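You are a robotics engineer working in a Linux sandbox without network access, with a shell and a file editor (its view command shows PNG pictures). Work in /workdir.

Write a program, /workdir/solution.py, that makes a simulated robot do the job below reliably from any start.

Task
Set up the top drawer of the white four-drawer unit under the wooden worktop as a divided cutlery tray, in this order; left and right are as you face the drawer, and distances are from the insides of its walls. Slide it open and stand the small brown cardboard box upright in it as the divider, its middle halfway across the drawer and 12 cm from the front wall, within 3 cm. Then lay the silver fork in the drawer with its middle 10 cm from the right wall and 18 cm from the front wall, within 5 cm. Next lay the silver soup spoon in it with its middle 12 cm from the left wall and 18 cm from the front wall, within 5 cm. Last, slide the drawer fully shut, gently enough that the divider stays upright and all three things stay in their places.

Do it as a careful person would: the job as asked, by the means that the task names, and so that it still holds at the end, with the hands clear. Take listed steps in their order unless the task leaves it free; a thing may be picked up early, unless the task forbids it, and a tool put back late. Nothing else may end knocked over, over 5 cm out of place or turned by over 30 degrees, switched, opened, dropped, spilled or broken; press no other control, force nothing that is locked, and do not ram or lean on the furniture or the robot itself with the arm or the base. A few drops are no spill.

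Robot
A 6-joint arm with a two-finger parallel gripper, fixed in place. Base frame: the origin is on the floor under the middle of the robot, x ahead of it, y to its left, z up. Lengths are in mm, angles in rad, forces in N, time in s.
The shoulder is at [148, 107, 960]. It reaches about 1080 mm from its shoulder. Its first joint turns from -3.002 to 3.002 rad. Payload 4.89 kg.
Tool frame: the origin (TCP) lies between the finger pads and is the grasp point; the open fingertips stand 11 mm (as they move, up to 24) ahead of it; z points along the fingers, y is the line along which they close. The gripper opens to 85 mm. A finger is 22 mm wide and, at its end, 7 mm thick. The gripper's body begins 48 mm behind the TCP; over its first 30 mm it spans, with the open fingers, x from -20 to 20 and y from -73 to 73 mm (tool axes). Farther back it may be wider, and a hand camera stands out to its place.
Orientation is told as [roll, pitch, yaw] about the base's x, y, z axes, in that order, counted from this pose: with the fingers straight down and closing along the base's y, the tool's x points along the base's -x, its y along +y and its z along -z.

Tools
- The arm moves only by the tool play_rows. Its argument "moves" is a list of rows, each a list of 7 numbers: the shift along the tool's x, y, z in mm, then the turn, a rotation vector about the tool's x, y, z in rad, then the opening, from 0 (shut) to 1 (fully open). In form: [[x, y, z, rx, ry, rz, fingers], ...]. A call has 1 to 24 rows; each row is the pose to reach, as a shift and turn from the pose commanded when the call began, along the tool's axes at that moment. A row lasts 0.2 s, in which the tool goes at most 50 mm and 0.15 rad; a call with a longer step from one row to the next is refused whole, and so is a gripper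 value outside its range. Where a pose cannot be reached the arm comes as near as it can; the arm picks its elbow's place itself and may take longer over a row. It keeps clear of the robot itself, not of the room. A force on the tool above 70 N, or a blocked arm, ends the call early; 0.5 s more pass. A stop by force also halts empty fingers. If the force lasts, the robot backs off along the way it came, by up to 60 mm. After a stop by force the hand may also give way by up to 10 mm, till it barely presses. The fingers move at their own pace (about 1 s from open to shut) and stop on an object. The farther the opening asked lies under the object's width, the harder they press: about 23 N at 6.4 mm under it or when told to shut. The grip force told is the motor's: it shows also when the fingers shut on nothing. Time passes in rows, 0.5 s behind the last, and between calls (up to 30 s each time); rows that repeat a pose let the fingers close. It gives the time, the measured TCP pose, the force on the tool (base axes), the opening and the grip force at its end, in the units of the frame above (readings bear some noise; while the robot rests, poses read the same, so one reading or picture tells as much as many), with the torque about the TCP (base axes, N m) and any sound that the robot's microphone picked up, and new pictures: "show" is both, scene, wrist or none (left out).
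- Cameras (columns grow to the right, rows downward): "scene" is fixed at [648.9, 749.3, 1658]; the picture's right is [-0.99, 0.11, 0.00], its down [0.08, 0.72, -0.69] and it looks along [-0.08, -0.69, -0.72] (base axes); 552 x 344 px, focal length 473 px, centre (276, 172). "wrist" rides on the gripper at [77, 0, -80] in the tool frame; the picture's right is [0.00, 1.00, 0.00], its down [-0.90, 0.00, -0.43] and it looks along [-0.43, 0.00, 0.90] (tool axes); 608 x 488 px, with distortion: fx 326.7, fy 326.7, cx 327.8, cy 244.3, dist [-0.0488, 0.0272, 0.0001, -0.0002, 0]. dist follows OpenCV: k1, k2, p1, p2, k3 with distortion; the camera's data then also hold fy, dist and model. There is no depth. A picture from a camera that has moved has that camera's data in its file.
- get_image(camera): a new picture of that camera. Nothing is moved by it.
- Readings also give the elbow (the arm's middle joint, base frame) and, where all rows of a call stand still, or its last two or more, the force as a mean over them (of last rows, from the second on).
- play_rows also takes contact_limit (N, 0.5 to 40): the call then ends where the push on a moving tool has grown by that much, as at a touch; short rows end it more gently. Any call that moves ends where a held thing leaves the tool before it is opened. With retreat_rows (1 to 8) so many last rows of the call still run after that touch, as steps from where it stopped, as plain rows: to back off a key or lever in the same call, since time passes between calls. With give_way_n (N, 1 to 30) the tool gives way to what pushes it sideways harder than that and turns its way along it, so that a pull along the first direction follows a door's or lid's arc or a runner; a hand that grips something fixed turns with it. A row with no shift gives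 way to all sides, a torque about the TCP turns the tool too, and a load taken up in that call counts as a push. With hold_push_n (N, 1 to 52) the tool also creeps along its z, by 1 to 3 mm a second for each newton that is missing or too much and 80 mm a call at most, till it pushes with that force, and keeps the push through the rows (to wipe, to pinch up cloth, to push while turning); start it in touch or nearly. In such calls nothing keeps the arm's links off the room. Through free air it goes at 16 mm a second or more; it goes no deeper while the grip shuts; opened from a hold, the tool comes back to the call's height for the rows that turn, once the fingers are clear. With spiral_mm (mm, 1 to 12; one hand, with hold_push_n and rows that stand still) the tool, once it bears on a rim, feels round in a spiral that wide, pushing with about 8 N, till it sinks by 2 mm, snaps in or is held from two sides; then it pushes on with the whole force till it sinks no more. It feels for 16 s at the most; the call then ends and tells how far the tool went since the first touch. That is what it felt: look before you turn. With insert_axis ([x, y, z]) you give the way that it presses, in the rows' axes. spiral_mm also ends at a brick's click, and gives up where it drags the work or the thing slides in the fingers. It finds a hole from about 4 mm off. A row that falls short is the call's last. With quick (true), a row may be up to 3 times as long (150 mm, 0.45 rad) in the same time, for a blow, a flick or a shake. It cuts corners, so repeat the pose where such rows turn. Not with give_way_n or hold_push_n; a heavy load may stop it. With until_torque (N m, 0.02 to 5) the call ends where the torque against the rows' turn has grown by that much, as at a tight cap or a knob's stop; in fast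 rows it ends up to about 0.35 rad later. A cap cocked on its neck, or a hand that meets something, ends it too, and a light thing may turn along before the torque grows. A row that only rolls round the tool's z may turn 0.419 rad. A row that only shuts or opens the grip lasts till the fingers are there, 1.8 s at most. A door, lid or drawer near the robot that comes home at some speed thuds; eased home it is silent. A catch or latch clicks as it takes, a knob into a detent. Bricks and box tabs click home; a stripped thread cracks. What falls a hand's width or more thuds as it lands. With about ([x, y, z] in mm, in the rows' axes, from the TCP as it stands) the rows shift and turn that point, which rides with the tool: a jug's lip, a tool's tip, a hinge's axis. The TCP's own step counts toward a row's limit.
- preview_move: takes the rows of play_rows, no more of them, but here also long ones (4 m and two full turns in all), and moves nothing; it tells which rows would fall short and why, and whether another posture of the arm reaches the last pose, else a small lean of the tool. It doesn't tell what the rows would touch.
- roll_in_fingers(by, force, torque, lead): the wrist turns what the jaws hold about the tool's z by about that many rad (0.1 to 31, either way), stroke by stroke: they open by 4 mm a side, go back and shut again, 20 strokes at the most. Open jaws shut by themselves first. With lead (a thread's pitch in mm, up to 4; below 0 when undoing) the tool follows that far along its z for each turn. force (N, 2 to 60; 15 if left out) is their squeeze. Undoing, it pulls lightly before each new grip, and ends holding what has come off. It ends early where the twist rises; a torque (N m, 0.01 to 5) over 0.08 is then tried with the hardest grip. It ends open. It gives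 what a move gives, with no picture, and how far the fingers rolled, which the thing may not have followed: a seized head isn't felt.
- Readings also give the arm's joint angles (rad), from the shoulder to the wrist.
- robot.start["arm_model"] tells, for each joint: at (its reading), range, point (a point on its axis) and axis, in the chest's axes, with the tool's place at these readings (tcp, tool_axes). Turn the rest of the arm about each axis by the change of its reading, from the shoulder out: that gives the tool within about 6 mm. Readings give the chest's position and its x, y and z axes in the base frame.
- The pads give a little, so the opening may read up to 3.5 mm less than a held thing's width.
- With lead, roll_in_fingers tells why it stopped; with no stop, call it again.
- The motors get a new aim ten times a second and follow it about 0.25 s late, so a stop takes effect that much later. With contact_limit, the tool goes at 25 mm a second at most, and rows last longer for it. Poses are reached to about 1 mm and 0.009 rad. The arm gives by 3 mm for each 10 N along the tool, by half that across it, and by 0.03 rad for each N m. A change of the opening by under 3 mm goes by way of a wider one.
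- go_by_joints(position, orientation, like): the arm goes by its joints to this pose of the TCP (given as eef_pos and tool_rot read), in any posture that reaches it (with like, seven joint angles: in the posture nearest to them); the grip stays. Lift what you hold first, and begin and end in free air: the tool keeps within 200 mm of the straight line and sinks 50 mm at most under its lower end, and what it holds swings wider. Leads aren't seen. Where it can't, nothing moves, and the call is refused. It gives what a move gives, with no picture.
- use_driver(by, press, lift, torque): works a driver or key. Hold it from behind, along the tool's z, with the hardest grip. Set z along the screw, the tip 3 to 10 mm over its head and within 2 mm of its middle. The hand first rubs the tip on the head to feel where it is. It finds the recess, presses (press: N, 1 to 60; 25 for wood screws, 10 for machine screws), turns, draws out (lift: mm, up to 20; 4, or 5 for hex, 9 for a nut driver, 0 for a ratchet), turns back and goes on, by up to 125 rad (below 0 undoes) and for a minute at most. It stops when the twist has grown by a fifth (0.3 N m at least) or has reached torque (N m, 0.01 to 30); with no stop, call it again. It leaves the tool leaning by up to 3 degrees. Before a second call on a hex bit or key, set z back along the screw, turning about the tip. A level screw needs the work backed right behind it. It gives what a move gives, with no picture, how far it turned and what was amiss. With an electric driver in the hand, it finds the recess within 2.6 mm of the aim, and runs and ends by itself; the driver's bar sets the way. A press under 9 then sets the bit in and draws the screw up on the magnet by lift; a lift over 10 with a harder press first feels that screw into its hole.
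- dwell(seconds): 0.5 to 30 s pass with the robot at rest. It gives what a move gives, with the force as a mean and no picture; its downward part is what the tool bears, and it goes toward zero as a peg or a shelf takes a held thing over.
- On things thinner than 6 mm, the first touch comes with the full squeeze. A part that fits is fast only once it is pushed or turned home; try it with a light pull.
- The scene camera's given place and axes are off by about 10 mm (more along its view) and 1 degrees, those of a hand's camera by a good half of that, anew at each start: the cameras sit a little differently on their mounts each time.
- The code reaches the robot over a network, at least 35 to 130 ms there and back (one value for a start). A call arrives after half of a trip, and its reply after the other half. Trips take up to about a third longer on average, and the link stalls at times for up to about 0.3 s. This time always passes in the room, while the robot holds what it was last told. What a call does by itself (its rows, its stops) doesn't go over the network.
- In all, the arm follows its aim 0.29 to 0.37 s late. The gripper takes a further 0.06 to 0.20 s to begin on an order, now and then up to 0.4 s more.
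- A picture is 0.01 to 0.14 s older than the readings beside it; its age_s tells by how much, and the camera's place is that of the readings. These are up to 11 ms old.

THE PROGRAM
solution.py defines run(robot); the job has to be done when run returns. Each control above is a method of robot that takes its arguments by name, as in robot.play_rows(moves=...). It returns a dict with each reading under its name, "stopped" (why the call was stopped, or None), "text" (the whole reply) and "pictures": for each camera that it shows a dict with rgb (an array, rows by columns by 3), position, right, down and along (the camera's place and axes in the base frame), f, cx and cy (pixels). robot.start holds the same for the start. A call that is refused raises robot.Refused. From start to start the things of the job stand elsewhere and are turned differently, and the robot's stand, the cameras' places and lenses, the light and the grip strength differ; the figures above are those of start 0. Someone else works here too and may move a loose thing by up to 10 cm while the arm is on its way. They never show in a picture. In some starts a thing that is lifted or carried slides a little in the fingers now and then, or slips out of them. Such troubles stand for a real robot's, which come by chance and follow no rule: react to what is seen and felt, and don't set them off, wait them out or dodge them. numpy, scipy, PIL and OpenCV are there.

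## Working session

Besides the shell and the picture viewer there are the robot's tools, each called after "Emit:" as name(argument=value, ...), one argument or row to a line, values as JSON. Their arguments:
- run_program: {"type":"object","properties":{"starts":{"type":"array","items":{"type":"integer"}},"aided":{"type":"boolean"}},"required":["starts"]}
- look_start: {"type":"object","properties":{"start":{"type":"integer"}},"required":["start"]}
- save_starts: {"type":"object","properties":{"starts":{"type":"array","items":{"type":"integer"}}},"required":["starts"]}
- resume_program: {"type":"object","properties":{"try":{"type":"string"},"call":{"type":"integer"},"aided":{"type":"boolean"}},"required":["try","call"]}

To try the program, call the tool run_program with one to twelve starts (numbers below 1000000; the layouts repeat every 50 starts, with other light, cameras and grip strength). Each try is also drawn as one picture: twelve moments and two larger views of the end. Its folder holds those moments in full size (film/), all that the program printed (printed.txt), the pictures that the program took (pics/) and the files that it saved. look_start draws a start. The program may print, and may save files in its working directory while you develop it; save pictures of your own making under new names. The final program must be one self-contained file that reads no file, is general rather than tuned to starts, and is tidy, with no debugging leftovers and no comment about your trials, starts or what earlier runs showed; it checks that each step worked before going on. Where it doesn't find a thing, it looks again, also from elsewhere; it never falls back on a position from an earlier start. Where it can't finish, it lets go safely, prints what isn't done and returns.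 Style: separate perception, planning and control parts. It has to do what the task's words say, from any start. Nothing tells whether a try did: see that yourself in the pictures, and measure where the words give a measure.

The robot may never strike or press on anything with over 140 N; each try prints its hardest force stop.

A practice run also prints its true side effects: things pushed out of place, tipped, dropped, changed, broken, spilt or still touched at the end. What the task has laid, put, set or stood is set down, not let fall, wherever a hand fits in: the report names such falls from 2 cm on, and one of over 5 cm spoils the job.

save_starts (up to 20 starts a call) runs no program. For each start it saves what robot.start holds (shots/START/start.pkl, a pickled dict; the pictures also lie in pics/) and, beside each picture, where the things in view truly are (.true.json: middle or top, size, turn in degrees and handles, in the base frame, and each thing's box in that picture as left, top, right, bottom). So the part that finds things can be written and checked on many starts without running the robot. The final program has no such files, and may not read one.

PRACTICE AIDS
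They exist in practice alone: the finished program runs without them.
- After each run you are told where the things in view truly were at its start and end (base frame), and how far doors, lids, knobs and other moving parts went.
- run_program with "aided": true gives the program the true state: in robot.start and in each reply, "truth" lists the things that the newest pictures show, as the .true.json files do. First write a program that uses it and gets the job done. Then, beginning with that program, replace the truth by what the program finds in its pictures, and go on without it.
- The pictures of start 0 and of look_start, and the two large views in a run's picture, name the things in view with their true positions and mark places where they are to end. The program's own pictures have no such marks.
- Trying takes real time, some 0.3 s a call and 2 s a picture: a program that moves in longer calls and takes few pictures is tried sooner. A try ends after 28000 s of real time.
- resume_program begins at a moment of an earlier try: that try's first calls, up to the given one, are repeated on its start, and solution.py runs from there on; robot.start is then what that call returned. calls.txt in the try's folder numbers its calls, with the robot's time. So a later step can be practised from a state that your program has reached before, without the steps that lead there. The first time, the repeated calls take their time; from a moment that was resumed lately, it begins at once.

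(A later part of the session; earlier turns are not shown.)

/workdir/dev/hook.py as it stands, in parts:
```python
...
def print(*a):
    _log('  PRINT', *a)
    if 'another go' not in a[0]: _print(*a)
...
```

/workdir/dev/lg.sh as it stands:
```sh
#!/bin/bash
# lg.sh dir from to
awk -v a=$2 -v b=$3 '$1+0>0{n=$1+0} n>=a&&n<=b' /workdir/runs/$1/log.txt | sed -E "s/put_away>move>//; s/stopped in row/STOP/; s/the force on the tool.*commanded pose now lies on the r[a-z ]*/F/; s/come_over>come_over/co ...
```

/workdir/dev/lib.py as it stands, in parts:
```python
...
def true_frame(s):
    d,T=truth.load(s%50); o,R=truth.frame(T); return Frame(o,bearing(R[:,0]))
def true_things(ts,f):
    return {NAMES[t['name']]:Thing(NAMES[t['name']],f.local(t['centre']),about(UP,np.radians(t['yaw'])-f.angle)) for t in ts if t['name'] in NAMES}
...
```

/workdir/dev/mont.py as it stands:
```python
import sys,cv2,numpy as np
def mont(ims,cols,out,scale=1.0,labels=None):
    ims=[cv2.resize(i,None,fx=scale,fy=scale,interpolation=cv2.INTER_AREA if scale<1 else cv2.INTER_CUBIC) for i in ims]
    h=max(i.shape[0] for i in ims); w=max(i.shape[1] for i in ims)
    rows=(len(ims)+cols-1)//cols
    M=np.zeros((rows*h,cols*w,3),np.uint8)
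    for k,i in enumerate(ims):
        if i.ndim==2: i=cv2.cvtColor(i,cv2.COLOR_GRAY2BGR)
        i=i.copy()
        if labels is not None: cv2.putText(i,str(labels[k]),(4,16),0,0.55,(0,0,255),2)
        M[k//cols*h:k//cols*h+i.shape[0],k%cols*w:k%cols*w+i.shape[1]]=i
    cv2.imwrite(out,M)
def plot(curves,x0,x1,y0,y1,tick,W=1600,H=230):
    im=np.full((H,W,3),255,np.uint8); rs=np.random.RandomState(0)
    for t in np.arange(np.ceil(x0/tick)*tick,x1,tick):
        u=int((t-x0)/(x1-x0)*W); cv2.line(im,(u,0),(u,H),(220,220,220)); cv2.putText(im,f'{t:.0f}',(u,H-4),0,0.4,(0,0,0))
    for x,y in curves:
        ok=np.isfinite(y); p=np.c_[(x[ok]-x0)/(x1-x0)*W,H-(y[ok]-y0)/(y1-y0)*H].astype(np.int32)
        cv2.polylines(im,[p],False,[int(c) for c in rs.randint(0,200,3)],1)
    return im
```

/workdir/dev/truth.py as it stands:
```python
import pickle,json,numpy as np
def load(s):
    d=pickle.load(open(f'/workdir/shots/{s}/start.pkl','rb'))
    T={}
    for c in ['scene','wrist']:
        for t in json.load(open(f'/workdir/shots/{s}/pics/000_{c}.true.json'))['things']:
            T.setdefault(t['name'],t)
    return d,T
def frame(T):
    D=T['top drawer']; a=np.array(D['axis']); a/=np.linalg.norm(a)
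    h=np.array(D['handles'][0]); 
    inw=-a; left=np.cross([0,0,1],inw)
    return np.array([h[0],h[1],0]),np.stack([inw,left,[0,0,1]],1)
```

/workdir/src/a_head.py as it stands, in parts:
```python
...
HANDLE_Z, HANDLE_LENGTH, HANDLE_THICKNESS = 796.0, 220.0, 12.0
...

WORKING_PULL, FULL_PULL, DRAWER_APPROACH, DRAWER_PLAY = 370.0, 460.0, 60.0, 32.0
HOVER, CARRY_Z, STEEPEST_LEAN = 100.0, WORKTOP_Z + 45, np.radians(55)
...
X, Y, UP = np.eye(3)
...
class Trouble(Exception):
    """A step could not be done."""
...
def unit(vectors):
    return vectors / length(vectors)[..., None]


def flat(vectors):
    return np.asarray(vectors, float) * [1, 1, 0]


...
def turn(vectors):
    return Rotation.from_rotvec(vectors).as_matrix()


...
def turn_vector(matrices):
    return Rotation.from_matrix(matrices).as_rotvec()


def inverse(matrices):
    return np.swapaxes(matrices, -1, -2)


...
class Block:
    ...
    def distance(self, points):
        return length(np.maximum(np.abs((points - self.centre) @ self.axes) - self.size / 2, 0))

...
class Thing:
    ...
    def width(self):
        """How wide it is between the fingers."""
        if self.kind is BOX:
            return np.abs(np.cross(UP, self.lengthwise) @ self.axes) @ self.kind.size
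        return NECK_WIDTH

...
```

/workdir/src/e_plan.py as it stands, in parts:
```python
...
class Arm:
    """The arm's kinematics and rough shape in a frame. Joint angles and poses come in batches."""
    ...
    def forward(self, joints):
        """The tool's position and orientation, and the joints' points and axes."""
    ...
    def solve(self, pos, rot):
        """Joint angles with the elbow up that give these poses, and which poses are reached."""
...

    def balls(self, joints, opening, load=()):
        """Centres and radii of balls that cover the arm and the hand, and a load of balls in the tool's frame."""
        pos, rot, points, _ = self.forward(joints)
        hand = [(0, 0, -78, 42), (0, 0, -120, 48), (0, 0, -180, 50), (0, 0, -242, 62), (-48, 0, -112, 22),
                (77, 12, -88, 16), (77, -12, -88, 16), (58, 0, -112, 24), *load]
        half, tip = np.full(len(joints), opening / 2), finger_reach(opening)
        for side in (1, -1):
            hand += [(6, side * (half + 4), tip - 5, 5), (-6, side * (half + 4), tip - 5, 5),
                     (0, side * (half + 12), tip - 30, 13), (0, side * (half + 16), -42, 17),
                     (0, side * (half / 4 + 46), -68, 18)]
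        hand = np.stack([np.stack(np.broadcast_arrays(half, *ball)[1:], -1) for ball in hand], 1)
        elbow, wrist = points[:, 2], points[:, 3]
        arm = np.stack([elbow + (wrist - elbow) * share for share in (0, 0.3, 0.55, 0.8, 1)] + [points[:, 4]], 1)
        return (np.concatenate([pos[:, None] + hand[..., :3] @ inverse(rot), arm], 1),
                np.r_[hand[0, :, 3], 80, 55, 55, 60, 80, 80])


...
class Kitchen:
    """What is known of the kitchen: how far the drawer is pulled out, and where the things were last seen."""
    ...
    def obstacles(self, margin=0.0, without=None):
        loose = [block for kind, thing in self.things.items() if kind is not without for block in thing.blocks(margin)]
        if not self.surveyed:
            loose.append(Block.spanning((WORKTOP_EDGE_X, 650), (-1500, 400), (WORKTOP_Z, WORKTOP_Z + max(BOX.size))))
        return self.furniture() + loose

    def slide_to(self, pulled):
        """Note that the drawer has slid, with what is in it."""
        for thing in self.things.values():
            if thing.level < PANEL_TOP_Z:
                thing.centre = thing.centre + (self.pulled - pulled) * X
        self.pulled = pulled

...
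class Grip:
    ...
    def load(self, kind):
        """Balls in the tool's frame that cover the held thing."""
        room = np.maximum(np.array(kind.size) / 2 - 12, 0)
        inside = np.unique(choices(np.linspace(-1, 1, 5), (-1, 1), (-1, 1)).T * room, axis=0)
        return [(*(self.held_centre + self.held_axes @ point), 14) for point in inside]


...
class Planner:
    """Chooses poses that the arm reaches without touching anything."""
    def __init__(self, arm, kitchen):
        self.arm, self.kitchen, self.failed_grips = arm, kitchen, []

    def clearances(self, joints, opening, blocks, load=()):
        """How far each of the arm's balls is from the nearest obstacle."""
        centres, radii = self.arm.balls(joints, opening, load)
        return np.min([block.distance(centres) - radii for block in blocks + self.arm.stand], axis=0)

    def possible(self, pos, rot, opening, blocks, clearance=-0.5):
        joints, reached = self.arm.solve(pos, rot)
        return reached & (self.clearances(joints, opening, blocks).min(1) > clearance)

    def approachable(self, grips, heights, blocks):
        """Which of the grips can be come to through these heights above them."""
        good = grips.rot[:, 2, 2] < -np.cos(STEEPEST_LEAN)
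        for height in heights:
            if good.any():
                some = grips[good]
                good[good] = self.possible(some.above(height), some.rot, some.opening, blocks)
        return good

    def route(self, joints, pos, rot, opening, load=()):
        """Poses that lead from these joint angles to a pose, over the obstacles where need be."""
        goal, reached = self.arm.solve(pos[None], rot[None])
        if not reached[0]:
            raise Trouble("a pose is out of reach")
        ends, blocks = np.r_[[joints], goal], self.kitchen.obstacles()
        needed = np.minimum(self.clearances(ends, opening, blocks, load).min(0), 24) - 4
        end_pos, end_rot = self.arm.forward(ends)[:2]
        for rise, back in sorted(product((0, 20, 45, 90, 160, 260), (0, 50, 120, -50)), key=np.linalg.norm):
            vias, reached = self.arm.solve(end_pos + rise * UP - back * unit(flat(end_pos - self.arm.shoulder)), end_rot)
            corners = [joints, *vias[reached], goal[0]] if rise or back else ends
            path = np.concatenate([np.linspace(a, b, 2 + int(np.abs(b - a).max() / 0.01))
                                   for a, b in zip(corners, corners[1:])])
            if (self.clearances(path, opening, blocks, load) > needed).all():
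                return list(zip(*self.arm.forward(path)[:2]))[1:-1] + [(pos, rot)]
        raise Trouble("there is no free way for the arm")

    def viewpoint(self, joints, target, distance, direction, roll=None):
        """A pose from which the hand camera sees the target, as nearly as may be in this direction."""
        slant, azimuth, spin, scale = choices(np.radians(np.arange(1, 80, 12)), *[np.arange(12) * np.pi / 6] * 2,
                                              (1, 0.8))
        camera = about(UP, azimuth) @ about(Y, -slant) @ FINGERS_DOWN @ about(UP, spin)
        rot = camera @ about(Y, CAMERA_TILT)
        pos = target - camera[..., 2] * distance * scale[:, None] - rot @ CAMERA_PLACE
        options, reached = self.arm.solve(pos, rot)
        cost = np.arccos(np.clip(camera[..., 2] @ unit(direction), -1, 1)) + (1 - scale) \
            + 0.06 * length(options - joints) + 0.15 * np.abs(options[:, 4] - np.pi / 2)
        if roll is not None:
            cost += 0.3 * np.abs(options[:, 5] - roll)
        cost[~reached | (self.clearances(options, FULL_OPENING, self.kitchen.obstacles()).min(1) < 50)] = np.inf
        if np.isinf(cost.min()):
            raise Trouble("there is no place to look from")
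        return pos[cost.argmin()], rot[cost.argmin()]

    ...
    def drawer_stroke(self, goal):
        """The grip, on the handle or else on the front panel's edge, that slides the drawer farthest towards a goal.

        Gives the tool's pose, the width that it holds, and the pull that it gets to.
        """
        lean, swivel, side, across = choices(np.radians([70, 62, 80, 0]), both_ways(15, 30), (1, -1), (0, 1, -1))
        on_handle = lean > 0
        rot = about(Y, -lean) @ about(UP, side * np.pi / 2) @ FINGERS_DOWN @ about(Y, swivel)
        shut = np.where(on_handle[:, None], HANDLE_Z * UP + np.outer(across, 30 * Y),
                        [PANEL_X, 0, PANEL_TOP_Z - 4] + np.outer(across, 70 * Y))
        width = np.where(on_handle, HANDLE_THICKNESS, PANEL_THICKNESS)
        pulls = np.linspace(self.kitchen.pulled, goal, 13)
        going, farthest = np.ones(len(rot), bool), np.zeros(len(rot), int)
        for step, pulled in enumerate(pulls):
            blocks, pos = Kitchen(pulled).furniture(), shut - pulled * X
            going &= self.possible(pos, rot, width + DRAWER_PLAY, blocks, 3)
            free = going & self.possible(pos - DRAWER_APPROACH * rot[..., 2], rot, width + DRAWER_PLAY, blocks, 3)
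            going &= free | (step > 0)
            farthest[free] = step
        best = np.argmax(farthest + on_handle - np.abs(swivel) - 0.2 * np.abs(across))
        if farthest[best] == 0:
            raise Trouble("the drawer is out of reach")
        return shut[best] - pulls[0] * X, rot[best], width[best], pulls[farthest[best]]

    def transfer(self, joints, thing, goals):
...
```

Emit:
run_program(
  starts=[0,1,2,7,8,12,14,16],
  aided=true,
)

```text
start 0: the program ran to its end; ended at 518 s after 195 calls; force stops 0; side effects: none; picture: runs/014_start0/film.png
truly, at the start (base frame, mm): top drawer middle [1017.0, -181.0, 778.0], slid to 0.0 (shut 0.0, open 475.0); stock cube box middle [840.0, -151.0, 946.0], turned -135.0 degrees; fork middle [916.0, -102.0, 921.0], turned -45.0 degrees; soup spoon middle [867.0, -360.0, 919.0], turned -139.0 degrees
truly, at the end (base frame, mm): top drawer middle [1017.0, -181.0, 778.0], slid to -0.0 (shut 0.0, open 475.0)
truly, parts that move: top drawer slides from 0 (shut) to 475 (open) mm: 0 at the start, 0 to 370.2 on the way, -0 at the end; kettle switch turns from 0 (shut) to 14 (open) degrees: 0 at the start, 0 to 0 on the way, 0 at the end; second drawer slides from 0 (shut) to 475 (open) mm: 0 at the start, 0 to 0 on the way, 0 at the end; third drawer slides from 0 (shut) to 475 (open) mm: 0 at the start, 0 to 0 on the way, 0 at the end
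The cutlery tray is set up and the drawer is shut.

start 1: the program ran to its end; ended at 373 s after 121 calls; force stops 0; side effects: stock cubes tipped; picture: runs/014_start1/film.png
truly, at the start (base frame, mm): top drawer middle [946.0, -393.0, 778.0], slid to 0.0 (shut 0.0, open 475.0); stock cube box middle [714.0, -389.0, 946.0], turned -135.0 degrees; fork middle [752.0, -279.0, 921.0], turned 53.0 degrees; soup spoon middle [750.0, -455.0, 919.0], turned -124.0 degrees
truly, at the end (base frame, mm): top drawer middle [622.0, -70.0, 778.0], slid to 457.7 (shut 0.0, open 475.0); stock cube box middle [672.0, -338.0, 925.0], turned -122.0 degrees; top drawer inside top [669.0, -116.0, 760.0], turned -135.0 degrees; fork middle [752.0, -279.0, 921.0], turned 53.0 degrees; soup spoon middle [750.0, -455.0, 919.0], turned -124.0 degrees; kettle switch middle [1086.0, -389.0, 948.0], turned to 0.0 degrees (shut 0.0, open 14.0); kettle middle [1171.0, -441.0, 1024.0], turned -135.0 degrees; kettle base middle [1194.0, -418.0, 921.0], turned -135.0 degrees
truly, parts that move: top drawer slides from 0 (shut) to 475 (open) mm: 0 at the start, 0 to 457.7 on the way, 457.7 at the end; kettle switch turns from 0 (shut) to 14 (open) degrees: 0 at the start, 0 to 0 on the way, 0 at the end; second drawer slides from 0 (shut) to 475 (open) mm: 0 at the start, 0 to 0 on the way, 0 at the end; third drawer slides from 0 (shut) to 475 (open) mm: 0 at the start, 0 to 0 on the way, 0 at the end
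Stopped: the box wasn't found. Not done: standing the box in it, laying the fork in it, laying the spoon in it, shutting the drawer.

start 2: the program ran to its end; ended at 463 s after 182 calls; force stops 0; side effects: none; picture: runs/014_start2/film.png
truly, at the start (base frame, mm): top drawer middle [805.0, -464.0, 778.0], slid to 0.0 (shut 0.0, open 475.0); stock cube box middle [652.0, -543.0, 946.0], turned -135.0 degrees; fork middle [723.0, -445.0, 921.0], turned 139.0 degrees; soup spoon middle [608.0, -684.0, 919.0], turned 131.0 degrees
truly, at the end (base frame, mm): top drawer middle [805.0, -464.0, 778.0], slid to 0.0 (shut 0.0, open 475.0)
truly, parts that move: top drawer slides from 0 (shut) to 475 (open) mm: 0 at the start, 0 to 366.3 on the way, 0 at the end; kettle switch turns from 0 (shut) to 14 (open) degrees: 0 at the start, 0 to 0 on the way, 0 at the end; kettle lid turns from 0 (shut) to 82 (open) degrees: -0 at the start, -0 to -0 on the way, -0 at the end; second drawer slides from 0 (shut) to 475 (open) mm: 0 at the start, 0 to 0 on the way, 0 at the end; third drawer slides from 0 (shut) to 475 (open) mm: 0 at the start, 0 to 0 on the way, 0 at the end; tap spout turns from 0 (shut) to 60 (open) degrees: 0 at the start, 0 to 0 on the way, 0 at the end
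The cutlery tray is set up and the drawer is shut.

start 7: the program ran to its end; ended at 58 s after 19 calls; force stops 0; side effects: none; picture: runs/014_start7/film.png
truly, at the start (base frame, mm): top drawer middle [997.0, 41.0, 778.0], slid to 0.0 (shut 0.0, open 475.0); stock cube box middle [812.0, -158.0, 946.0], turned -90.0 degrees; fork middle [942.0, 21.0, 921.0], turned -76.0 degrees; soup spoon middle [1072.0, -230.0, 919.0], turned -5.0 degrees
truly, at the end (base frame, mm): top drawer middle [782.0, 41.0, 778.0], slid to 215.0 (shut 0.0, open 475.0); stock cube box middle [812.0, -158.0, 946.0], turned -90.0 degrees; top drawer inside top [848.0, 41.0, 760.0], turned -90.0 degrees; fork middle [942.0, 21.0, 921.0], turned -76.0 degrees; soup spoon middle [1072.0, -230.0, 919.0], turned -5.0 degrees
truly, parts that move: top drawer slides from 0 (shut) to 475 (open) mm: 0 at the start, 0 to 215 on the way, 215 at the end; kettle switch turns from 0 (shut) to 14 (open) degrees: 0 at the start, 0 to 0 on the way, 0 at the end; kettle lid turns from 0 (shut) to 82 (open) degrees: -0 at the start, -0 to -0 on the way, -0 at the end; second drawer slides from 0 (shut) to 475 (open) mm: 0 at the start, 0 to 0 on the way, 0 at the end; third drawer slides from 0 (shut) to 475 (open) mm: 0 at the start, 0 to 0 on the way, 0 at the end
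Stopped: there is no free way for the arm. Not done: opening the drawer, standing the box in it, laying the fork in it, laying the spoon in it, shutting the drawer.

start 8: the program ran to its end; ended at 403 s after 150 calls; force stops 0; side effects: none; picture: runs/014_start8/film.png
truly, at the start (base frame, mm): top drawer middle [1017.0, -605.0, 778.0], slid to 0.0 (shut 0.0, open 475.0); stock cube box middle [861.0, -550.0, 946.0], turned -135.0 degrees; fork middle [935.0, -541.0, 921.0], turned -132.0 degrees; soup spoon middle [680.0, -701.0, 919.0], turned 140.0 degrees
truly, at the end (base frame, mm): top drawer middle [1017.0, -605.0, 778.0], slid to 0.0 (shut 0.0, open 475.0)
truly, parts that move: top drawer slides from 0 (shut) to 475 (open) mm: 0 at the start, 0 to 368.7 on the way, 0 at the end; kettle switch turns from 0 (shut) to 14 (open) degrees: 0 at the start, 0 to 0 on the way, 0 at the end; second drawer slides from 0 (shut) to 475 (open) mm: 0 at the start, 0 to 0 on the way, 0 at the end; third drawer slides from 0 (shut) to 475 (open) mm: 0 at the start, 0 to 0 on the way, 0 at the end; kettle lid turns from 0 (shut) to 82 (open) degrees: -0 at the start, -0 to -0 on the way, -0 at the end
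The cutlery tray is set up and the drawer is shut.

start 12: the program ran to its end; ended at 602 s after 241 calls; force stops 0; side effects: none; picture: runs/014_start12/film.png
truly, at the start (base frame, mm): top drawer middle [606.0, 946.0, 778.0], slid to 0.0 (shut 0.0, open 475.0); stock cube box middle [558.0, 798.0, 946.0], turned -45.0 degrees; fork middle [607.0, 897.0, 921.0], turned -30.0 degrees; soup spoon middle [658.0, 642.0, 919.0], turned -129.0 degrees
truly, at the end (base frame, mm): top drawer middle [606.0, 946.0, 778.0], slid to 0.0 (shut 0.0, open 475.0)
truly, parts that move: top drawer slides from 0 (shut) to 475 (open) mm: 0 at the start, 0 to 456.6 on the way, 0 at the end; kettle switch turns from 0 (shut) to 14 (open) degrees: 0 at the start, 0 to 0 on the way, 0 at the end; second drawer slides from 0 (shut) to 475 (open) mm: 0 at the start, 0 to 0 on the way, 0 at the end; third drawer slides from 0 (shut) to 475 (open) mm: 0 at the start, 0 to 0 on the way, 0 at the end
The cutlery tray is set up and the drawer is shut.

start 14: the program ran to its end; ended at 788 s after 296 calls; force stops 0; side effects: stock cubes tipped; picture: runs/014_start14/film.png
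truly, at the start (base frame, mm): top drawer middle [641.0, 911.0, 778.0], slid to 0.0 (shut 0.0, open 475.0); stock cube box middle [675.0, 803.0, 946.0], turned -45.0 degrees; fork middle [548.0, 777.0, 921.0], turned 4.0 degrees; soup spoon middle [772.0, 704.0, 919.0], turned 2.0 degrees
truly, at the end (base frame, mm): top drawer middle [641.0, 911.0, 778.0], slid to 0.0 (shut 0.0, open 475.0)
truly, parts that move: top drawer slides from 0 (shut) to 475 (open) mm: 0 at the start, 0 to 460.2 on the way, 0 at the end; kettle switch turns from 0 (shut) to 14 (open) degrees: 0 at the start, 0 to 0 on the way, 0 at the end; kettle lid turns from 0 (shut) to 82 (open) degrees: -0 at the start, -0 to -0 on the way, -0 at the end; second drawer slides from 0 (shut) to 475 (open) mm: 0 at the start, 0 to 0 on the way, 0 at the end; third drawer slides from 0 (shut) to 475 (open) mm: 0 at the start, 0 to 0 on the way, 0 at the end
The cutlery tray is set up and the drawer is shut.

start 16: the program ran to its end; ended at 64 s after 19 calls; force stops 0; side effects: none; picture: runs/014_start16/film.png
truly, at the start (base frame, mm): top drawer middle [734.0, -747.0, 778.0], slid to 0.0 (shut 0.0, open 475.0); stock cube box middle [566.0, -831.0, 946.0], turned -135.0 degrees; fork middle [583.0, -643.0, 921.0], turned -157.0 degrees; soup spoon middle [418.0, -811.0, 919.0], turned 119.0 degrees
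truly, at the end (base frame, mm): top drawer middle [603.0, -616.0, 778.0], slid to 185.0 (shut 0.0, open 475.0); stock cube box middle [566.0, -831.0, 946.0], turned -135.0 degrees; fork middle [583.0, -643.0, 921.0], turned -157.0 degrees; soup spoon middle [418.0, -811.0, 919.0], turned 119.0 degrees
truly, parts that move: top drawer slides from 0 (shut) to 475 (open) mm: 0 at the start, 0 to 185 on the way, 185 at the end; kettle switch turns from 0 (shut) to 14 (open) degrees: 0 at the start, 0 to 0 on the way, 0 at the end; second drawer slides from 0 (shut) to 475 (open) mm: 0 at the start, 0 to 0 on the way, 0 at the end; third drawer slides from 0 (shut) to 475 (open) mm: 0 at the start, 0 to 0 on the way, 0 at the end
Stopped: there is no free way for the arm. Not done: opening the drawer, standing the box in it, laying the fork in it, laying the spoon in it, shutting the drawer.
```

```bash
cd /workdir; python dev/sum.py 014; dev/lg.sh 014_start7 13 30 | cut -c1-160;  dev/lg.sh 014_start16 13 30 | cut -c1-160
```

```text
014_0 [1.4,-0.4,0.0]0.12 sh40 cpu98 b0 D38 ! b38 ! b38 b49 ! b49 ! b0 ! b0 f10 D74 ! f0 s20 D-14 ! s10 | b(-2,0,795,t0) f(-2,-0,770,t0) s(-3,0,769,t4) | e8
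014_1 [0.7,-1.0,0.0]0.12 sh50 cpu172 b0 D69 ! SHIFT ! | b(281,-154,925,t100) f(236,67,921,t0) s(359,-285,919,t0) | e8 f@14:34mm,180d,t0/0 f@16:33mm,176d,t0/0 s@18:10mm,1d,t0/0 f@35:34mm,180d,t0/0 f@37:24mm,176d,t0/0 s@39:10mm,1d,t0/0
014_2 [1.6,0.7,0.0]-0.07 sh42 cpu98 b0 D27 ! SHIFT ! b0 f0 D83 ! f0 s10 D-39 ! s10 ! s0 | b(0,1,795,t0) f(-1,0,770,t0) s(-2,-1,769,t17) | e6 b@12:432mm,44d,t0/90
014_7 [1.5,-0.4,0.0]0.06 sh6 cpu18 ! | b(86,-176,946,t0) f(156,126,921,t0) s(285,-351,919,t0) | e4
014_8 [0.9,-1.1,0.0]0.19 sh31 cpu63 b30r30 D88 ! b30r30 f49s36 ! f30 D84 ! f30 s20 D75 ! s30 | b(-1,-0,795,t0) f(0,-1,770,t0) s(-2,0,769,t0) | e7 b@28:15mm,0d,t0/90
014_12 [1.2,0.8,0.0]-0.06 sh67 cpu149 b20r20 D80 ! b20r20 f49s60 f30 D6 ! f30 ! SHIFT SHIFT f0 ! f10 s10 D17 ! s0 ! s0 | b(-0,0,795,t0) f(-2,0,770,t0) s(2,-2,769,t13) | e9 f@25:73mm,172d,t121/0
014_14 [0.6,-0.1,0.0]0.05 sh90 cpu239 b30r30 D8 ! b0 f20 D-37 ! SHIFT ! SHIFT SHIFT SHIFT ! f10 ! f0 ! f0 s30s12 D31 ! s0 ! s10 | b(1,0,795,t180) f(-4,1,761,t175) s(5,-1,769,t13) | e7 b@15:1mm,1d,t180/0 b@18:1mm,0d,t180/0 b@21:2mm,1d,t180/0 b@22:2mm,0d,t180/0 s@26:10mm,2d,t0/0 b@27:2mm,0d,t180/0 f@30:570mm,43d,t99/0 b@31:1mm,0d,t180/0 b@50:1mm,0d,t180/0 b@54:2mm,0d,t180/0 b@58:1mm,1d,t180/0 f@61:557mm,46d,t99/0 b@62:2mm,0d,t180/0 b@64:1mm,1d,t180/0 b@68:1mm,0d,t180/0 b@72:1mm,0d,t180/0 b@75:1mm,1d,t180/0 b@76:2mm,0d,t180/0 f@76:10mm,1d,t175/0 b@79:1mm,0d,t180/0 f@79:11mm,0d,t175/0 b@83:1mm,0d,t180/0 f@83:11mm,1d,t175/0 b@87:2mm,1d,t180/0 f@87:10mm,1d,t175/0 b@88:1mm,0d,t180/0 f@88:11mm,4d,t175/0
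014_16 [0.1,-0.0,0.0]-0.03 sh6 cpu20 ! | b(182,-170,946,t0) f(1,98,921,t0) s(3,-363,919,t0) | e5
13 40.9 open>travel 13  pos -48.5 59.3 814.8 F 0.6 -0.1 0.5 w 43.6 ff 0.1  
14 44.0 open>stroke 12 3.0 pos 0.2 30.4 795.3 F -0.1 -0.4 -0.1 w 43.6 ff 0.0  
15 45.6 open>stroke 1  pos 0.2 30.4 795.4 F 0.8 0.4 1.2 w 11.7 ff 26.2  
16 50.0 open>stroke 18  pos -214.7 30.6 795.2 F 3.7 1.3 1.1 w 11.7 ff 25.3  
17 51.6 open 1  pos -215.6 30.1 796.1 F -0.7 0.0 0.4 w 44.1 ff 0.0  
18 53.4 open 5  pos -265.0 60.3 813.9 F -0.9 0.4 0.7 w 44.4 ff 0.0  
19 58.3 let_go 15 8 pos -301.9 83.2 873.0 F -0.1 -0.1 -0.1 w 50.4 ff 0.2  
  PRINT Stopped: there is no free way for the arm. Not done: opening the drawer standing the box in it laying the fork in it laying the spoon in it shutting the
cpu 18
13 45.6 open>travel 13  pos -49.6 60.3 817.5 F -0.1 0.2 -0.1 w 43.8 ff 0.0  
14 49.0 open>stroke 13 3.0 pos 1.0 27.4 793.6 F -0.4 0.4 -0.5 w 43.8 ff 0.1  
15 50.8 open>stroke 1  pos 1.6 27.4 795.1 F 1.3 0.4 3.4 w 11.6 ff 37.2  
16 54.9 open>stroke 16  pos -183.2 27.4 795.3 F 4.1 1.0 -4.5 w 11.6 ff 36.8  
17 57.1 open 1  pos -183.4 27.4 795.3 F -0.6 -0.8 0.6 w 43.8 ff 0.1  
18 59.1 open 6  pos -232.2 58.0 812.4 F -0.1 0.4 1.2 w 43.8 ff 0.1  
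19 64.2 let_go 15 8 pos -270.6 81.1 871.8 F 0.7 0.6 0.2 w 50.3 ff 0.1  
  PRINT Stopped: there is no free way for the arm. Not done: opening the drawer standing the box in it laying the fork in it laying the spoon in it shutting the
cpu 20
```

```bash
cd /workdir/dev && cat > p4.py <<'E'
from lib import *
for s in map(int,sys.argv[1:]):
    d,T=truth.load(s); f=true_frame(s); K=Kitchen(0,true_things(T.values(),f),True); P=Planner(Arm(d,f),K)
    pos,rot,w,p=P.drawer_stroke(370); K.pulled=p
    a=P.arm.solve((pos-p*X-60*rot[:,2])[None],rot[None])[0]
    pos,rot,w,p=P.drawer_stroke(370); b=P.arm.solve((pos-60*rot[:,2])[None],rot[None])[0]
    print(s,'shoulder',P.arm.shoulder.round(),'a',a.round(2),'b',b.round(2))
    path=np.linspace(a[0],b[0],11); blocks=K.obstacles()+P.arm.stand
    c,r=P.arm.balls(path,50.)
    D=np.array([bl.distance(c)-r for bl in blocks])
    for i in range(11):
        o=np.argsort(D[:,i].min(0))[:4]
        print(P.arm.forward(path[i:i+1])[0].round(),[(int(k),int(D[:,i,k].argmin()),int(D[:,i,k].min())) for k in o])
E
python p4.py 7 16
```

```text
7 shoulder [-692.  -41.  960.] a [[ 0.34  1.06  2.4   4.58  2.4  -1.4 ]] b [[-0.18  0.19  1.96  2.15  1.57 -1.75]]
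[[-265.   60.  814.]] [(23, 20, 3), (22, 20, 10), (14, 7, 32), (9, 7, 33)]
[[-222.   64.  803.]] [(14, 8, 11), (8, 7, 12), (9, 7, 15), (13, 8, 16)]
[[-185.   63.  796.]] [(15, 8, -13), (13, 9, -5), (14, 9, -5), (0, 7, -3)]
[[-155.   58.  792.]] [(11, 7, -14), (17, 8, -13), (16, 8, -12), (0, 8, -11)]
[[-132.   50.  793.]] [(0, 8, -40), (1, 8, -19), (10, 8, -13), (12, 7, -12)]
[[-117.   40.  800.]] [(0, 8, -39), (1, 8, -21), (4, 8, -17), (11, 8, -17)]
[[-111.   29.  812.]] [(0, 8, -21), (11, 8, -17), (10, 9, -13), (12, 8, -9)]
[[-113.   18.  830.]] [(11, 8, -17), (10, 9, -13), (12, 8, -5), (0, 8, 0)]
[[-124.    9.  855.]] [(10, 8, -13), (8, 9, -5), (9, 9, -5), (11, 8, 4)]
[[-143.    3.  886.]] [(9, 8, -4), (8, 8, -3), (10, 8, 12), (11, 8, 41)]
[[-169.    0.  922.]] [(9, 8, 40), (8, 8, 40), (13, 8, 40), (14, 8, 40)]
16 shoulder [-759.   51.  960.] a [[-0.8   1.04  2.29  4.55  2.08 -1.58]] b [[-1.08  0.4   1.67  2.07  1.57 -1.87]]
[[-234.   60.  814.]] [(22, 20, 15), (14, 7, 32), (9, 7, 33), (13, 7, 37)]
[[-193.   54.  799.]] [(14, 8, 12), (13, 7, 15), (8, 7, 16), (9, 7, 18)]
[[-157.   47.  789.]] [(15, 8, -13), (0, 7, -5), (13, 8, -5), (14, 9, -5)]
[[-129.   38.  784.]] [(17, 8, -18), (16, 8, -17), (0, 7, -11), (15, 9, -8)]
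[[-107.   29.  785.]] [(0, 8, -35), (12, 7, -18), (1, 8, -16), (10, 8, -13)]
[[-92.  20. 792.]] [(0, 8, -42), (1, 8, -25), (4, 8, -21), (11, 8, -15)]
[[-86.  12. 805.]] [(0, 8, -29), (11, 8, -17), (10, 9, -13), (1, 8, -5)]
[[-87.   5. 825.]] [(11, 8, -17), (10, 9, -13), (0, 8, -7), (12, 8, -5)]
[[-97.   1. 851.]] [(10, 8, -13), (8, 9, -5), (9, 9, -5), (11, 8, 0)]
[[-114.   -1.  883.]] [(9, 8, -5), (8, 8, -5), (10, 8, 10), (11, 8, 39)]
[[-138.    0.  922.]] [(13, 8, 40), (8, 8, 40), (14, 8, 40), (9, 8, 40)]
```

```bash
cd /workdir && python - <<'E'
s=open('src/e_plan.py').read()
i=s.index("    def clearances(self"); j=s.index("    def approachable")
s=s[:i]+'''    def clearances(self, joints, opening, blocks, load=()):
        """For each set of joint angles, how far each of the arm's balls is from each obstacle."""
        centres, radii = self.arm.balls(joints, opening, load)
        return np.concatenate([block.distance(centres) - radii for block in blocks + self.arm.stand], axis=1)

    def possible(self, pos, rot, opening, blocks, clearance=-0.5):
        joints, reached = self.arm.solve(pos, rot)
        return reached & (self.clearances(joints, opening, blocks).min(1) > clearance)

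'''+s[j:]
i=s.index("    def route(self"); j=s.index("    def viewpoint")
s=s[:i]+'''    def detours(self, ends):
        """Joint angles to pass on the way between two: none, then over the top, then ever wider at random."""
        yield []
        pos, rot = self.arm.forward(ends)[:2]
        for rise, back in sorted(product((0, 20, 45, 90, 160, 260), (0, 50, 120, -50)), key=np.linalg.norm)[1:]:
            vias, reached = self.arm.solve(pos + rise * UP - back * unit(flat(pos - self.arm.shoulder)), rot)
            yield vias[reached]
        for spread in np.linspace(0.1, 0.6, 1500):
            vias = ends[0] + np.outer(np.sort(self.dice.random(2)), ends[1] - ends[0])
            yield self.arm.comfortable(vias + self.dice.normal(0, spread, 6) * [1, 1, 1, 1, 0.3, 0.3])

    def route(self, joints, pos, rot, opening, load=()):
        """Poses that lead from these joint angles to a pose, round the obstacles where need be."""
        goal, reached = self.arm.solve(pos[None], rot[None])
        if not reached[0]:
            raise Trouble("a pose is out of reach")
        ends, blocks = np.r_[[joints], goal], self.kitchen.obstacles()
        needed = np.minimum(self.clearances(ends, opening, blocks, load).min(0), 24) - 4
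        for vias in self.detours(ends):
            corners = [joints, *vias, goal[0]]
            path = np.concatenate([np.linspace(a, b, 2 + int(np.abs(b - a).max() / 0.01))
                                   for a, b in zip(corners, corners[1:])])
            if all((self.clearances(poses, opening, blocks, load) > needed).all() for poses in (path[::15], path)):
                return list(zip(*self.arm.forward(path)[:2]))[1:-1] + [(pos, rot)]
        raise Trouble("there is no free way for the arm")

'''+s[j:]
s=s.replace('''        self.arm, self.kitchen, self.failed_grips = arm, kitchen, []
''','''        self.arm, self.kitchen, self.failed_grips, self.dice = arm, kitchen, [], np.random.default_rng(0)
''')
s=s.replace('''    def balls(self, joints, opening, load=()):''','''    def comfortable(self, joints):
        """The joint angles kept within their ranges, with neither elbow nor wrist straight or folded."""
        joints = np.clip(joints, self.lowest, self.highest)
        joints[:, [2, 4]] = np.clip(joints[:, [2, 4]], 0.5, np.pi - 0.6)
        return joints

    def balls(self, joints, opening, load=()):''')
open('src/e_plan.py','w').write(s)
E
cat > dev/p5.py <<'E'
from lib import *
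# routes between drawer strokes, views and picks
for s in map(int,sys.argv[1:]):
    d,T=truth.load(s); f=true_frame(s); K=Kitchen(0,true_things(T.values(),f),True); P=Planner(Arm(d,f),K); q=P.arm.rest; out=[]
    cnt=[0]; det=P.detours
    def counted(ends):
        cnt[0]=0
        for v in det(ends): cnt[0]+=1; yield v
    P.detours=counted
    def sol(pos,rot): return P.arm.solve(pos[None],rot[None])[0][0]
    def go(pos,rot,w,load=()):
        global q
        try: P.route(q,pos,rot,w,load); out.append(str(cnt[0]))
        except Trouble as e: out.append('FAIL')
        q=sol(pos,rot)
    def face(t,dist,direc): go(*P.viewpoint(q,np.array(t),dist,np.array(direc)),85.)
    def slide(goal):
        global q
        while abs(K.pulled-goal)>8:
            pos,rot,w,p=P.drawer_stroke(goal); out.append('H' if w<15 else 'P'); go(pos-60*rot[:,2],rot,w+32); q=sol(pos-60*rot[:,2]+(K.pulled-p)*X,rot); K.slide_to(p)
    face(HANDLE_Z*UP,280,X-.45*UP); slide(370); face([-177,0,760],450,.1*X-UP)
    slide(0); face(HANDLE_Z*UP,280,X-.45*UP)
    print(s,' '.join(out).replace('H ','H').replace('P ','P'),flush=True)
E
cd dev; export OMP_NUM_THREADS=1 OPENBLAS_NUM_THREADS=1; time (timeout 560 python p5.py $(seq 0 24) > /tmp/a.txt & timeout 560 python p5.py $(seq 25 49) > /tmp/b.txt; wait); cat /tmp/a.txt /tmp/b.txt | paste - - -
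```

```text
0 1 H1 16 H16 1	1 1 H1 19 H19 3	2 1 H8 P10 1 P1 H17 8
3 1 H1 19 H19 3	4 1 H1 8 H10 1	5 1 H1 P10 1 P1 H19 1
6 1 H4 17 H17 3	7 1 H4 P355 1 P1 H19 1	8 1 H1 17 H17 3
9 1 H4 10 H10 4	10 1 H4 P19 1 P1 H17 1	11 1 H4 17 H17 3
12 1 H1 17 H17 3	13 1 H4 P17 1 P1 H19 1	14 1 H1 19 H19 1
15 1 H1 8 H10 1	16 1 H4 P355 1 P1 H17 1	17 1 H4 17 H17 4
18 1 H1 8 H10 1	19 1 H4 17 H17 4	20 1 H1 17 H17 3
21 1 H4 P589 1 P1 H17 1	22 1 H1 3 H8 1	23 1 H4 10 H10 4
24 2 H4 17 H17 3	25 1 H8 P10 1 P1 H17 8	26 1 H1 3 H8 1
27 1 H1 P10 1 P1 H19 1	28 1 H4 P355 1 P1 H19 1	29 1 H1 10 H10 1
30 1 H4 17 H17 4	31 1 H1 3 H3 1	32 1 H1 19 H19 3
33 1 H1 3 H8 1	34 1 H4 17 H17 4	35 1 H1 3 H8 1
36 1 H4 P17 1 P1 H17 1	37 2 H1 10 H10 1	38 1 H4 P19 1 P1 H17 4
39 1 H4 19 H19 4	40 1 H4 19 H19 4	41 1 H4 19 H19 4
42 1 H4 17 H17 4	43 1 H1 8 H8 1	44 1 H4 10 H10 4
45 1 H8 P10 1 P1 H17 8	46 1 H4 10 H17 4	47 1 H4 P472 1 P1 H17 1
48 1 H1 P19 1 P1 H17 1	49 1 H4 17 H17 4	
real	1m59.019s
user	3m10.199s
sys	0m1.689s
```

```bash
cd /workdir && python - <<'E'
s=open('src/e_plan.py').read()
s=s.replace('''        for rise, back in sorted(product((0, 20, 45, 90, 160, 260), (0, 50, 120, -50)), key=np.linalg.norm)[1:]:
            vias, reached = self.arm.solve(pos + rise * UP - back * unit(flat(pos - self.arm.shoulder)), rot)
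            yield vias[reached]
''','''        outward, swing = unit(flat(pos - self.arm.shoulder)), turn_vector(inverse(rot) @ rot[::-1])
        lifts = sorted(product((0, 20, 45, 90, 160, 260), (0, 50, 120, -50)), key=np.linalg.norm)[1:]
        for share, (rise, back) in product((0, 0.25, 0.45), lifts):
            vias, reached = self.arm.solve(pos + rise * UP - back * outward, rot @ turn(swing * share))
            yield vias[reached]
''')
open('src/e_plan.py','w').write(s)
E
cd dev; export OMP_NUM_THREADS=1 OPENBLAS_NUM_THREADS=1; python p5.py 7 16 21 28 47; cat v6.py v7.py mont.py
```

```text
7 1 H4 P401 1 P1 H19 1
16 1 H4 P401 1 P1 H17 1
21 1 H4 P635 1 P1 H17 1
28 1 H4 P401 1 P1 H19 1
47 1 H4 P518 1 P1 H17 1
from lib import *
ids=sys.argv[1].split(',')
S={r['id']:r for r in all_shots(tuple({i[:3] for i in ids}),None) if r['id'] in ids}
mont([bgr(S[i]['pic']['rgb']) for i in ids],3,'../view/a.png',1.0,ids)
from lib import *
ids=sys.argv[1].split(',')
S={r['id']:r for r in all_shots(tuple({i[:3] for i in ids}),None) if r['id'] in ids}
ims=[]
for i in ids:
    r=S[i]; im=bgr(r['pic']['rgb']); F=find_things(r['view'],Kitchen(r['pulled']))
    for k,t in F.items():
        c=Chart(r['view'],t.level,r['pulled']); print(i,k.name,t.centre.round(),np.round(c.judge(t),2),round(c.score(t)), 'truth', k in r['things'] and (np.round(c.judge(r['things'][k]),2),round(c.score(r['things'][k]))))
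        for b in t.blocks(): cv2.polylines(im,[cv2.convexHull(r['view'].project(b.corners()).round().astype(np.int32))],True,{BOX:(255,255,0),FORK:(0,255,0),SPOON:(255,0,255)}[k])
    ims.append(im)
mont(ims,3,'../view/a.png',1.0,ids)
import sys,cv2,numpy as np
def mont(ims,cols,out,scale=1.0,labels=None):
    ims=[cv2.resize(i,None,fx=scale,fy=scale,interpolation=cv2.INTER_AREA if scale<1 else cv2.INTER_CUBIC) for i in ims]
    h=max(i.shape[0] for i in ims); w=max(i.shape[1] for i in ims)
    rows=(len(ims)+cols-1)//cols
    M=np.zeros((rows*h,cols*w,3),np.uint8)
    for k,i in enumerate(ims):
        if i.ndim==2: i=cv2.cvtColor(i,cv2.COLOR_GRAY2BGR)
        i=i.copy()
        if labels is not None: cv2.putText(i,str(labels[k]),(4,16),0,0.55,(0,0,255),2)
        M[k//cols*h:k//cols*h+i.shape[0],k%cols*w:k%cols*w+i.shape[1]]=i
    cv2.imwrite(out,M)
def plot(curves,x0,x1,y0,y1,tick,W=1600,H=230):
    im=np.full((H,W,3),255,np.uint8); rs=np.random.RandomState(0)
    for t in np.arange(np.ceil(x0/tick)*tick,x1,tick):
        u=int((t-x0)/(x1-x0)*W); cv2.line(im,(u,0),(u,H),(220,220,220)); cv2.putText(im,f'{t:.0f}',(u,H-4),0,0.4,(0,0,0))
    for x,y in curves:
        ok=np.isfinite(y); p=np.c_[(x[ok]-x0)/(x1-x0)*W,H-(y[ok]-y0)/(y1-y0)*H].astype(np.int32)
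        cv2.polylines(im,[p],False,[int(c) for c in rs.randint(0,200,3)],1)
    return im
```

```bash
cd /workdir/dev && cat > p4.py <<'E'
from lib import *
for s in map(int,sys.argv[1:]):
    d,T=truth.load(s); f=true_frame(s); K=Kitchen(0,true_things(T.values(),f),True); P=Planner(Arm(d,f),K)
    pos,rot,w,p=P.drawer_stroke(370); K.pulled=p
    a=P.arm.solve((pos-p*X-60*rot[:,2])[None],rot[None])[0]
    pos,rot,w,p=P.drawer_stroke(370); b=P.arm.solve((pos-60*rot[:,2])[None],rot[None])[0]
    ends=np.r_[a,b]; blocks=K.obstacles(); needed=np.minimum(P.clearances(ends,50.,blocks).min(0),24)-4
    for n,vias in zip(range(47),P.detours(ends)):
        corners=[a[0],*vias,b[0]]; path=np.concatenate([np.linspace(u,v,30) for u,v in zip(corners,corners[1:])])
        c=P.clearances(path,50.,blocks); i,j=np.unravel_index((c-needed).argmin(),c.shape)
        if n%23>9 or n%23==0: print(n,len(vias),'at',i,'block',j//24,'ball',j%24,c[i,j].round(),needed[j].round(),end=' | ')
E
python p4.py 7
```

```text
0 0 at 12 block 8 ball 0 -42.0 20.0 | 10 2 at 29 block 20 ball 22 -36.0 6.0 | 11 2 at 35 block 8 ball 10 -13.0 20.0 | 12 1 at 7 block 7 ball 10 -13.0 20.0 | 13 1 at 7 block 7 ball 10 -13.0 20.0 | 14 1 at 6 block 7 ball 10 -13.0 20.0 | 15 1 at 6 block 7 ball 10 -13.0 20.0 | 16 2 at 29 block 20 ball 21 19.0 20.0 | 17 2 at 29 block 20 ball 22 -36.0 6.0 | 18 2 at 6 block 7 ball 9 17.0 20.0 | 19 1 at 9 block 8 ball 0 -18.0 20.0 | 20 2 at 29 block 20 ball 21 5.0 20.0 | 21 2 at 26 block 20 ball 21 -24.0 20.0 | 22 2 at 4 block 7 ball 9 15.0 20.0 | 23 1 at 7 block 8 ball 0 -27.0 20.0 | 33 1 at 13 block 8 ball 10 -13.0 20.0 | 34 2 at 36 block 8 ball 9 4.0 20.0 | 35 1 at 5 block 7 ball 9 -5.0 20.0 | 36 1 at 5 block 7 ball 9 -5.0 20.0 | 37 1 at 4 block 7 ball 9 -5.0 20.0 | 38 1 at 4 block 7 ball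 9 -5.0 20.0 | 39 2 at 29 block 20 ball 21 -12.0 20.0 | 40 2 at 29 block 20 ball 22 -54.0 6.0 | 41 2 at 6 block 7 ball 9 9.0 20.0 | 42 1 at 11 block 8 ball 10 -10.0 20.0 | 43 2 at 29 block 19 ball 18 -4.0 20.0 | 44 2 at 29 block 19 ball 18 -18.0 20.0 | 45 2 at 4 block 7 ball 9 6.0 20.0 | 46 2 at 28 block 19 ball 18 -32.0 20.0 | 
```

```bash
cd /workdir && python - <<'E'
s=open('src/e_plan.py').read()
s=s.replace('''        outward, swing = unit(flat(pos - self.arm.shoulder)), turn_vector(inverse(rot) @ rot[::-1])
        lifts = sorted(product((0, 20, 45, 90, 160, 260), (0, 50, 120, -50)), key=np.linalg.norm)[1:]
        for share, (rise, back) in product((0, 0.25, 0.45), lifts):
            vias, reached = self.arm.solve(pos + rise * UP - back * outward, rot @ turn(swing * share))
            yield vias[reached]
''','''        for rise, back in sorted(product((0, 20, 45, 90, 130, 180, 260), (0, 50, 120, -50)), key=np.linalg.norm)[1:]:
            vias, reached = self.arm.solve(pos + rise * UP - back * unit(flat(pos - self.arm.shoulder)), rot)
            yield vias[reached]
''')
s=s.replace('''        return shut[best] - pulls[0] * X, rot[best], width[best], pulls[farthest[best]]
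''','''        pulled = pulls[farthest[best]]
        if on_handle[best] and pulls[0] + 20 < HANDOVER_PULL < pulled < goal:
            pulled = HANDOVER_PULL
        return shut[best] - pulls[0] * X, rot[best], width[best], pulled
''')
s=s.replace('''        Gives the tool's pose, the width that it holds, and the pull that it gets to.
''','''        Gives the tool's pose, the width that it holds, and the pull that it gets to. Where the handle can't be drawn
        all the way, it is left as soon as the panel's edge is out from under the worktop.
''')
open('src/e_plan.py','w').write(s)
s=open('src/a_head.py').read()
s=s.replace("WORKING_PULL, FULL_PULL, DRAWER_APPROACH, DRAWER_PLAY = 370.0, 460.0, 60.0, 32.0","HANDOVER_PULL, WORKING_PULL, FULL_PULL, DRAWER_APPROACH, DRAWER_PLAY = 135.0, 370.0, 460.0, 60.0, 32.0")
open('src/a_head.py','w').write(s)
E
cd dev; export OMP_NUM_THREADS=1 OPENBLAS_NUM_THREADS=1; python p5.py 2 5 7 10 13 16 21 25 27 28 36 38 45 47 48 | paste - - -
python v6.py 014_1:9,014_1:14,014_2:12,014_8:28,014_12:25,014_14:15
```

```text
2 1 H8 P11 1 P1 H21 8	5 1 H1 P8 1 P1 H18 1	7 1 H4 P17 1 P1 H23 1
10 1 H4 P15 1 P1 H21 1	13 1 H4 P16 1 P1 H16 1	16 1 H4 P21 1 P1 H16 1
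21 1 H4 P16 1 P1 H16 1	25 1 H8 P11 1 P1 H21 8	27 1 H1 P4 1 P1 H18 1
28 1 H4 P17 1 P1 H23 1	36 1 H4 P16 1 P1 H21 1	38 1 H4 P16 1 P1 H23 4
45 1 H8 P11 1 P1 H21 8	47 1 H4 P21 1 P1 H21 1	48 1 H1 P11 1 P1 H21 1
```

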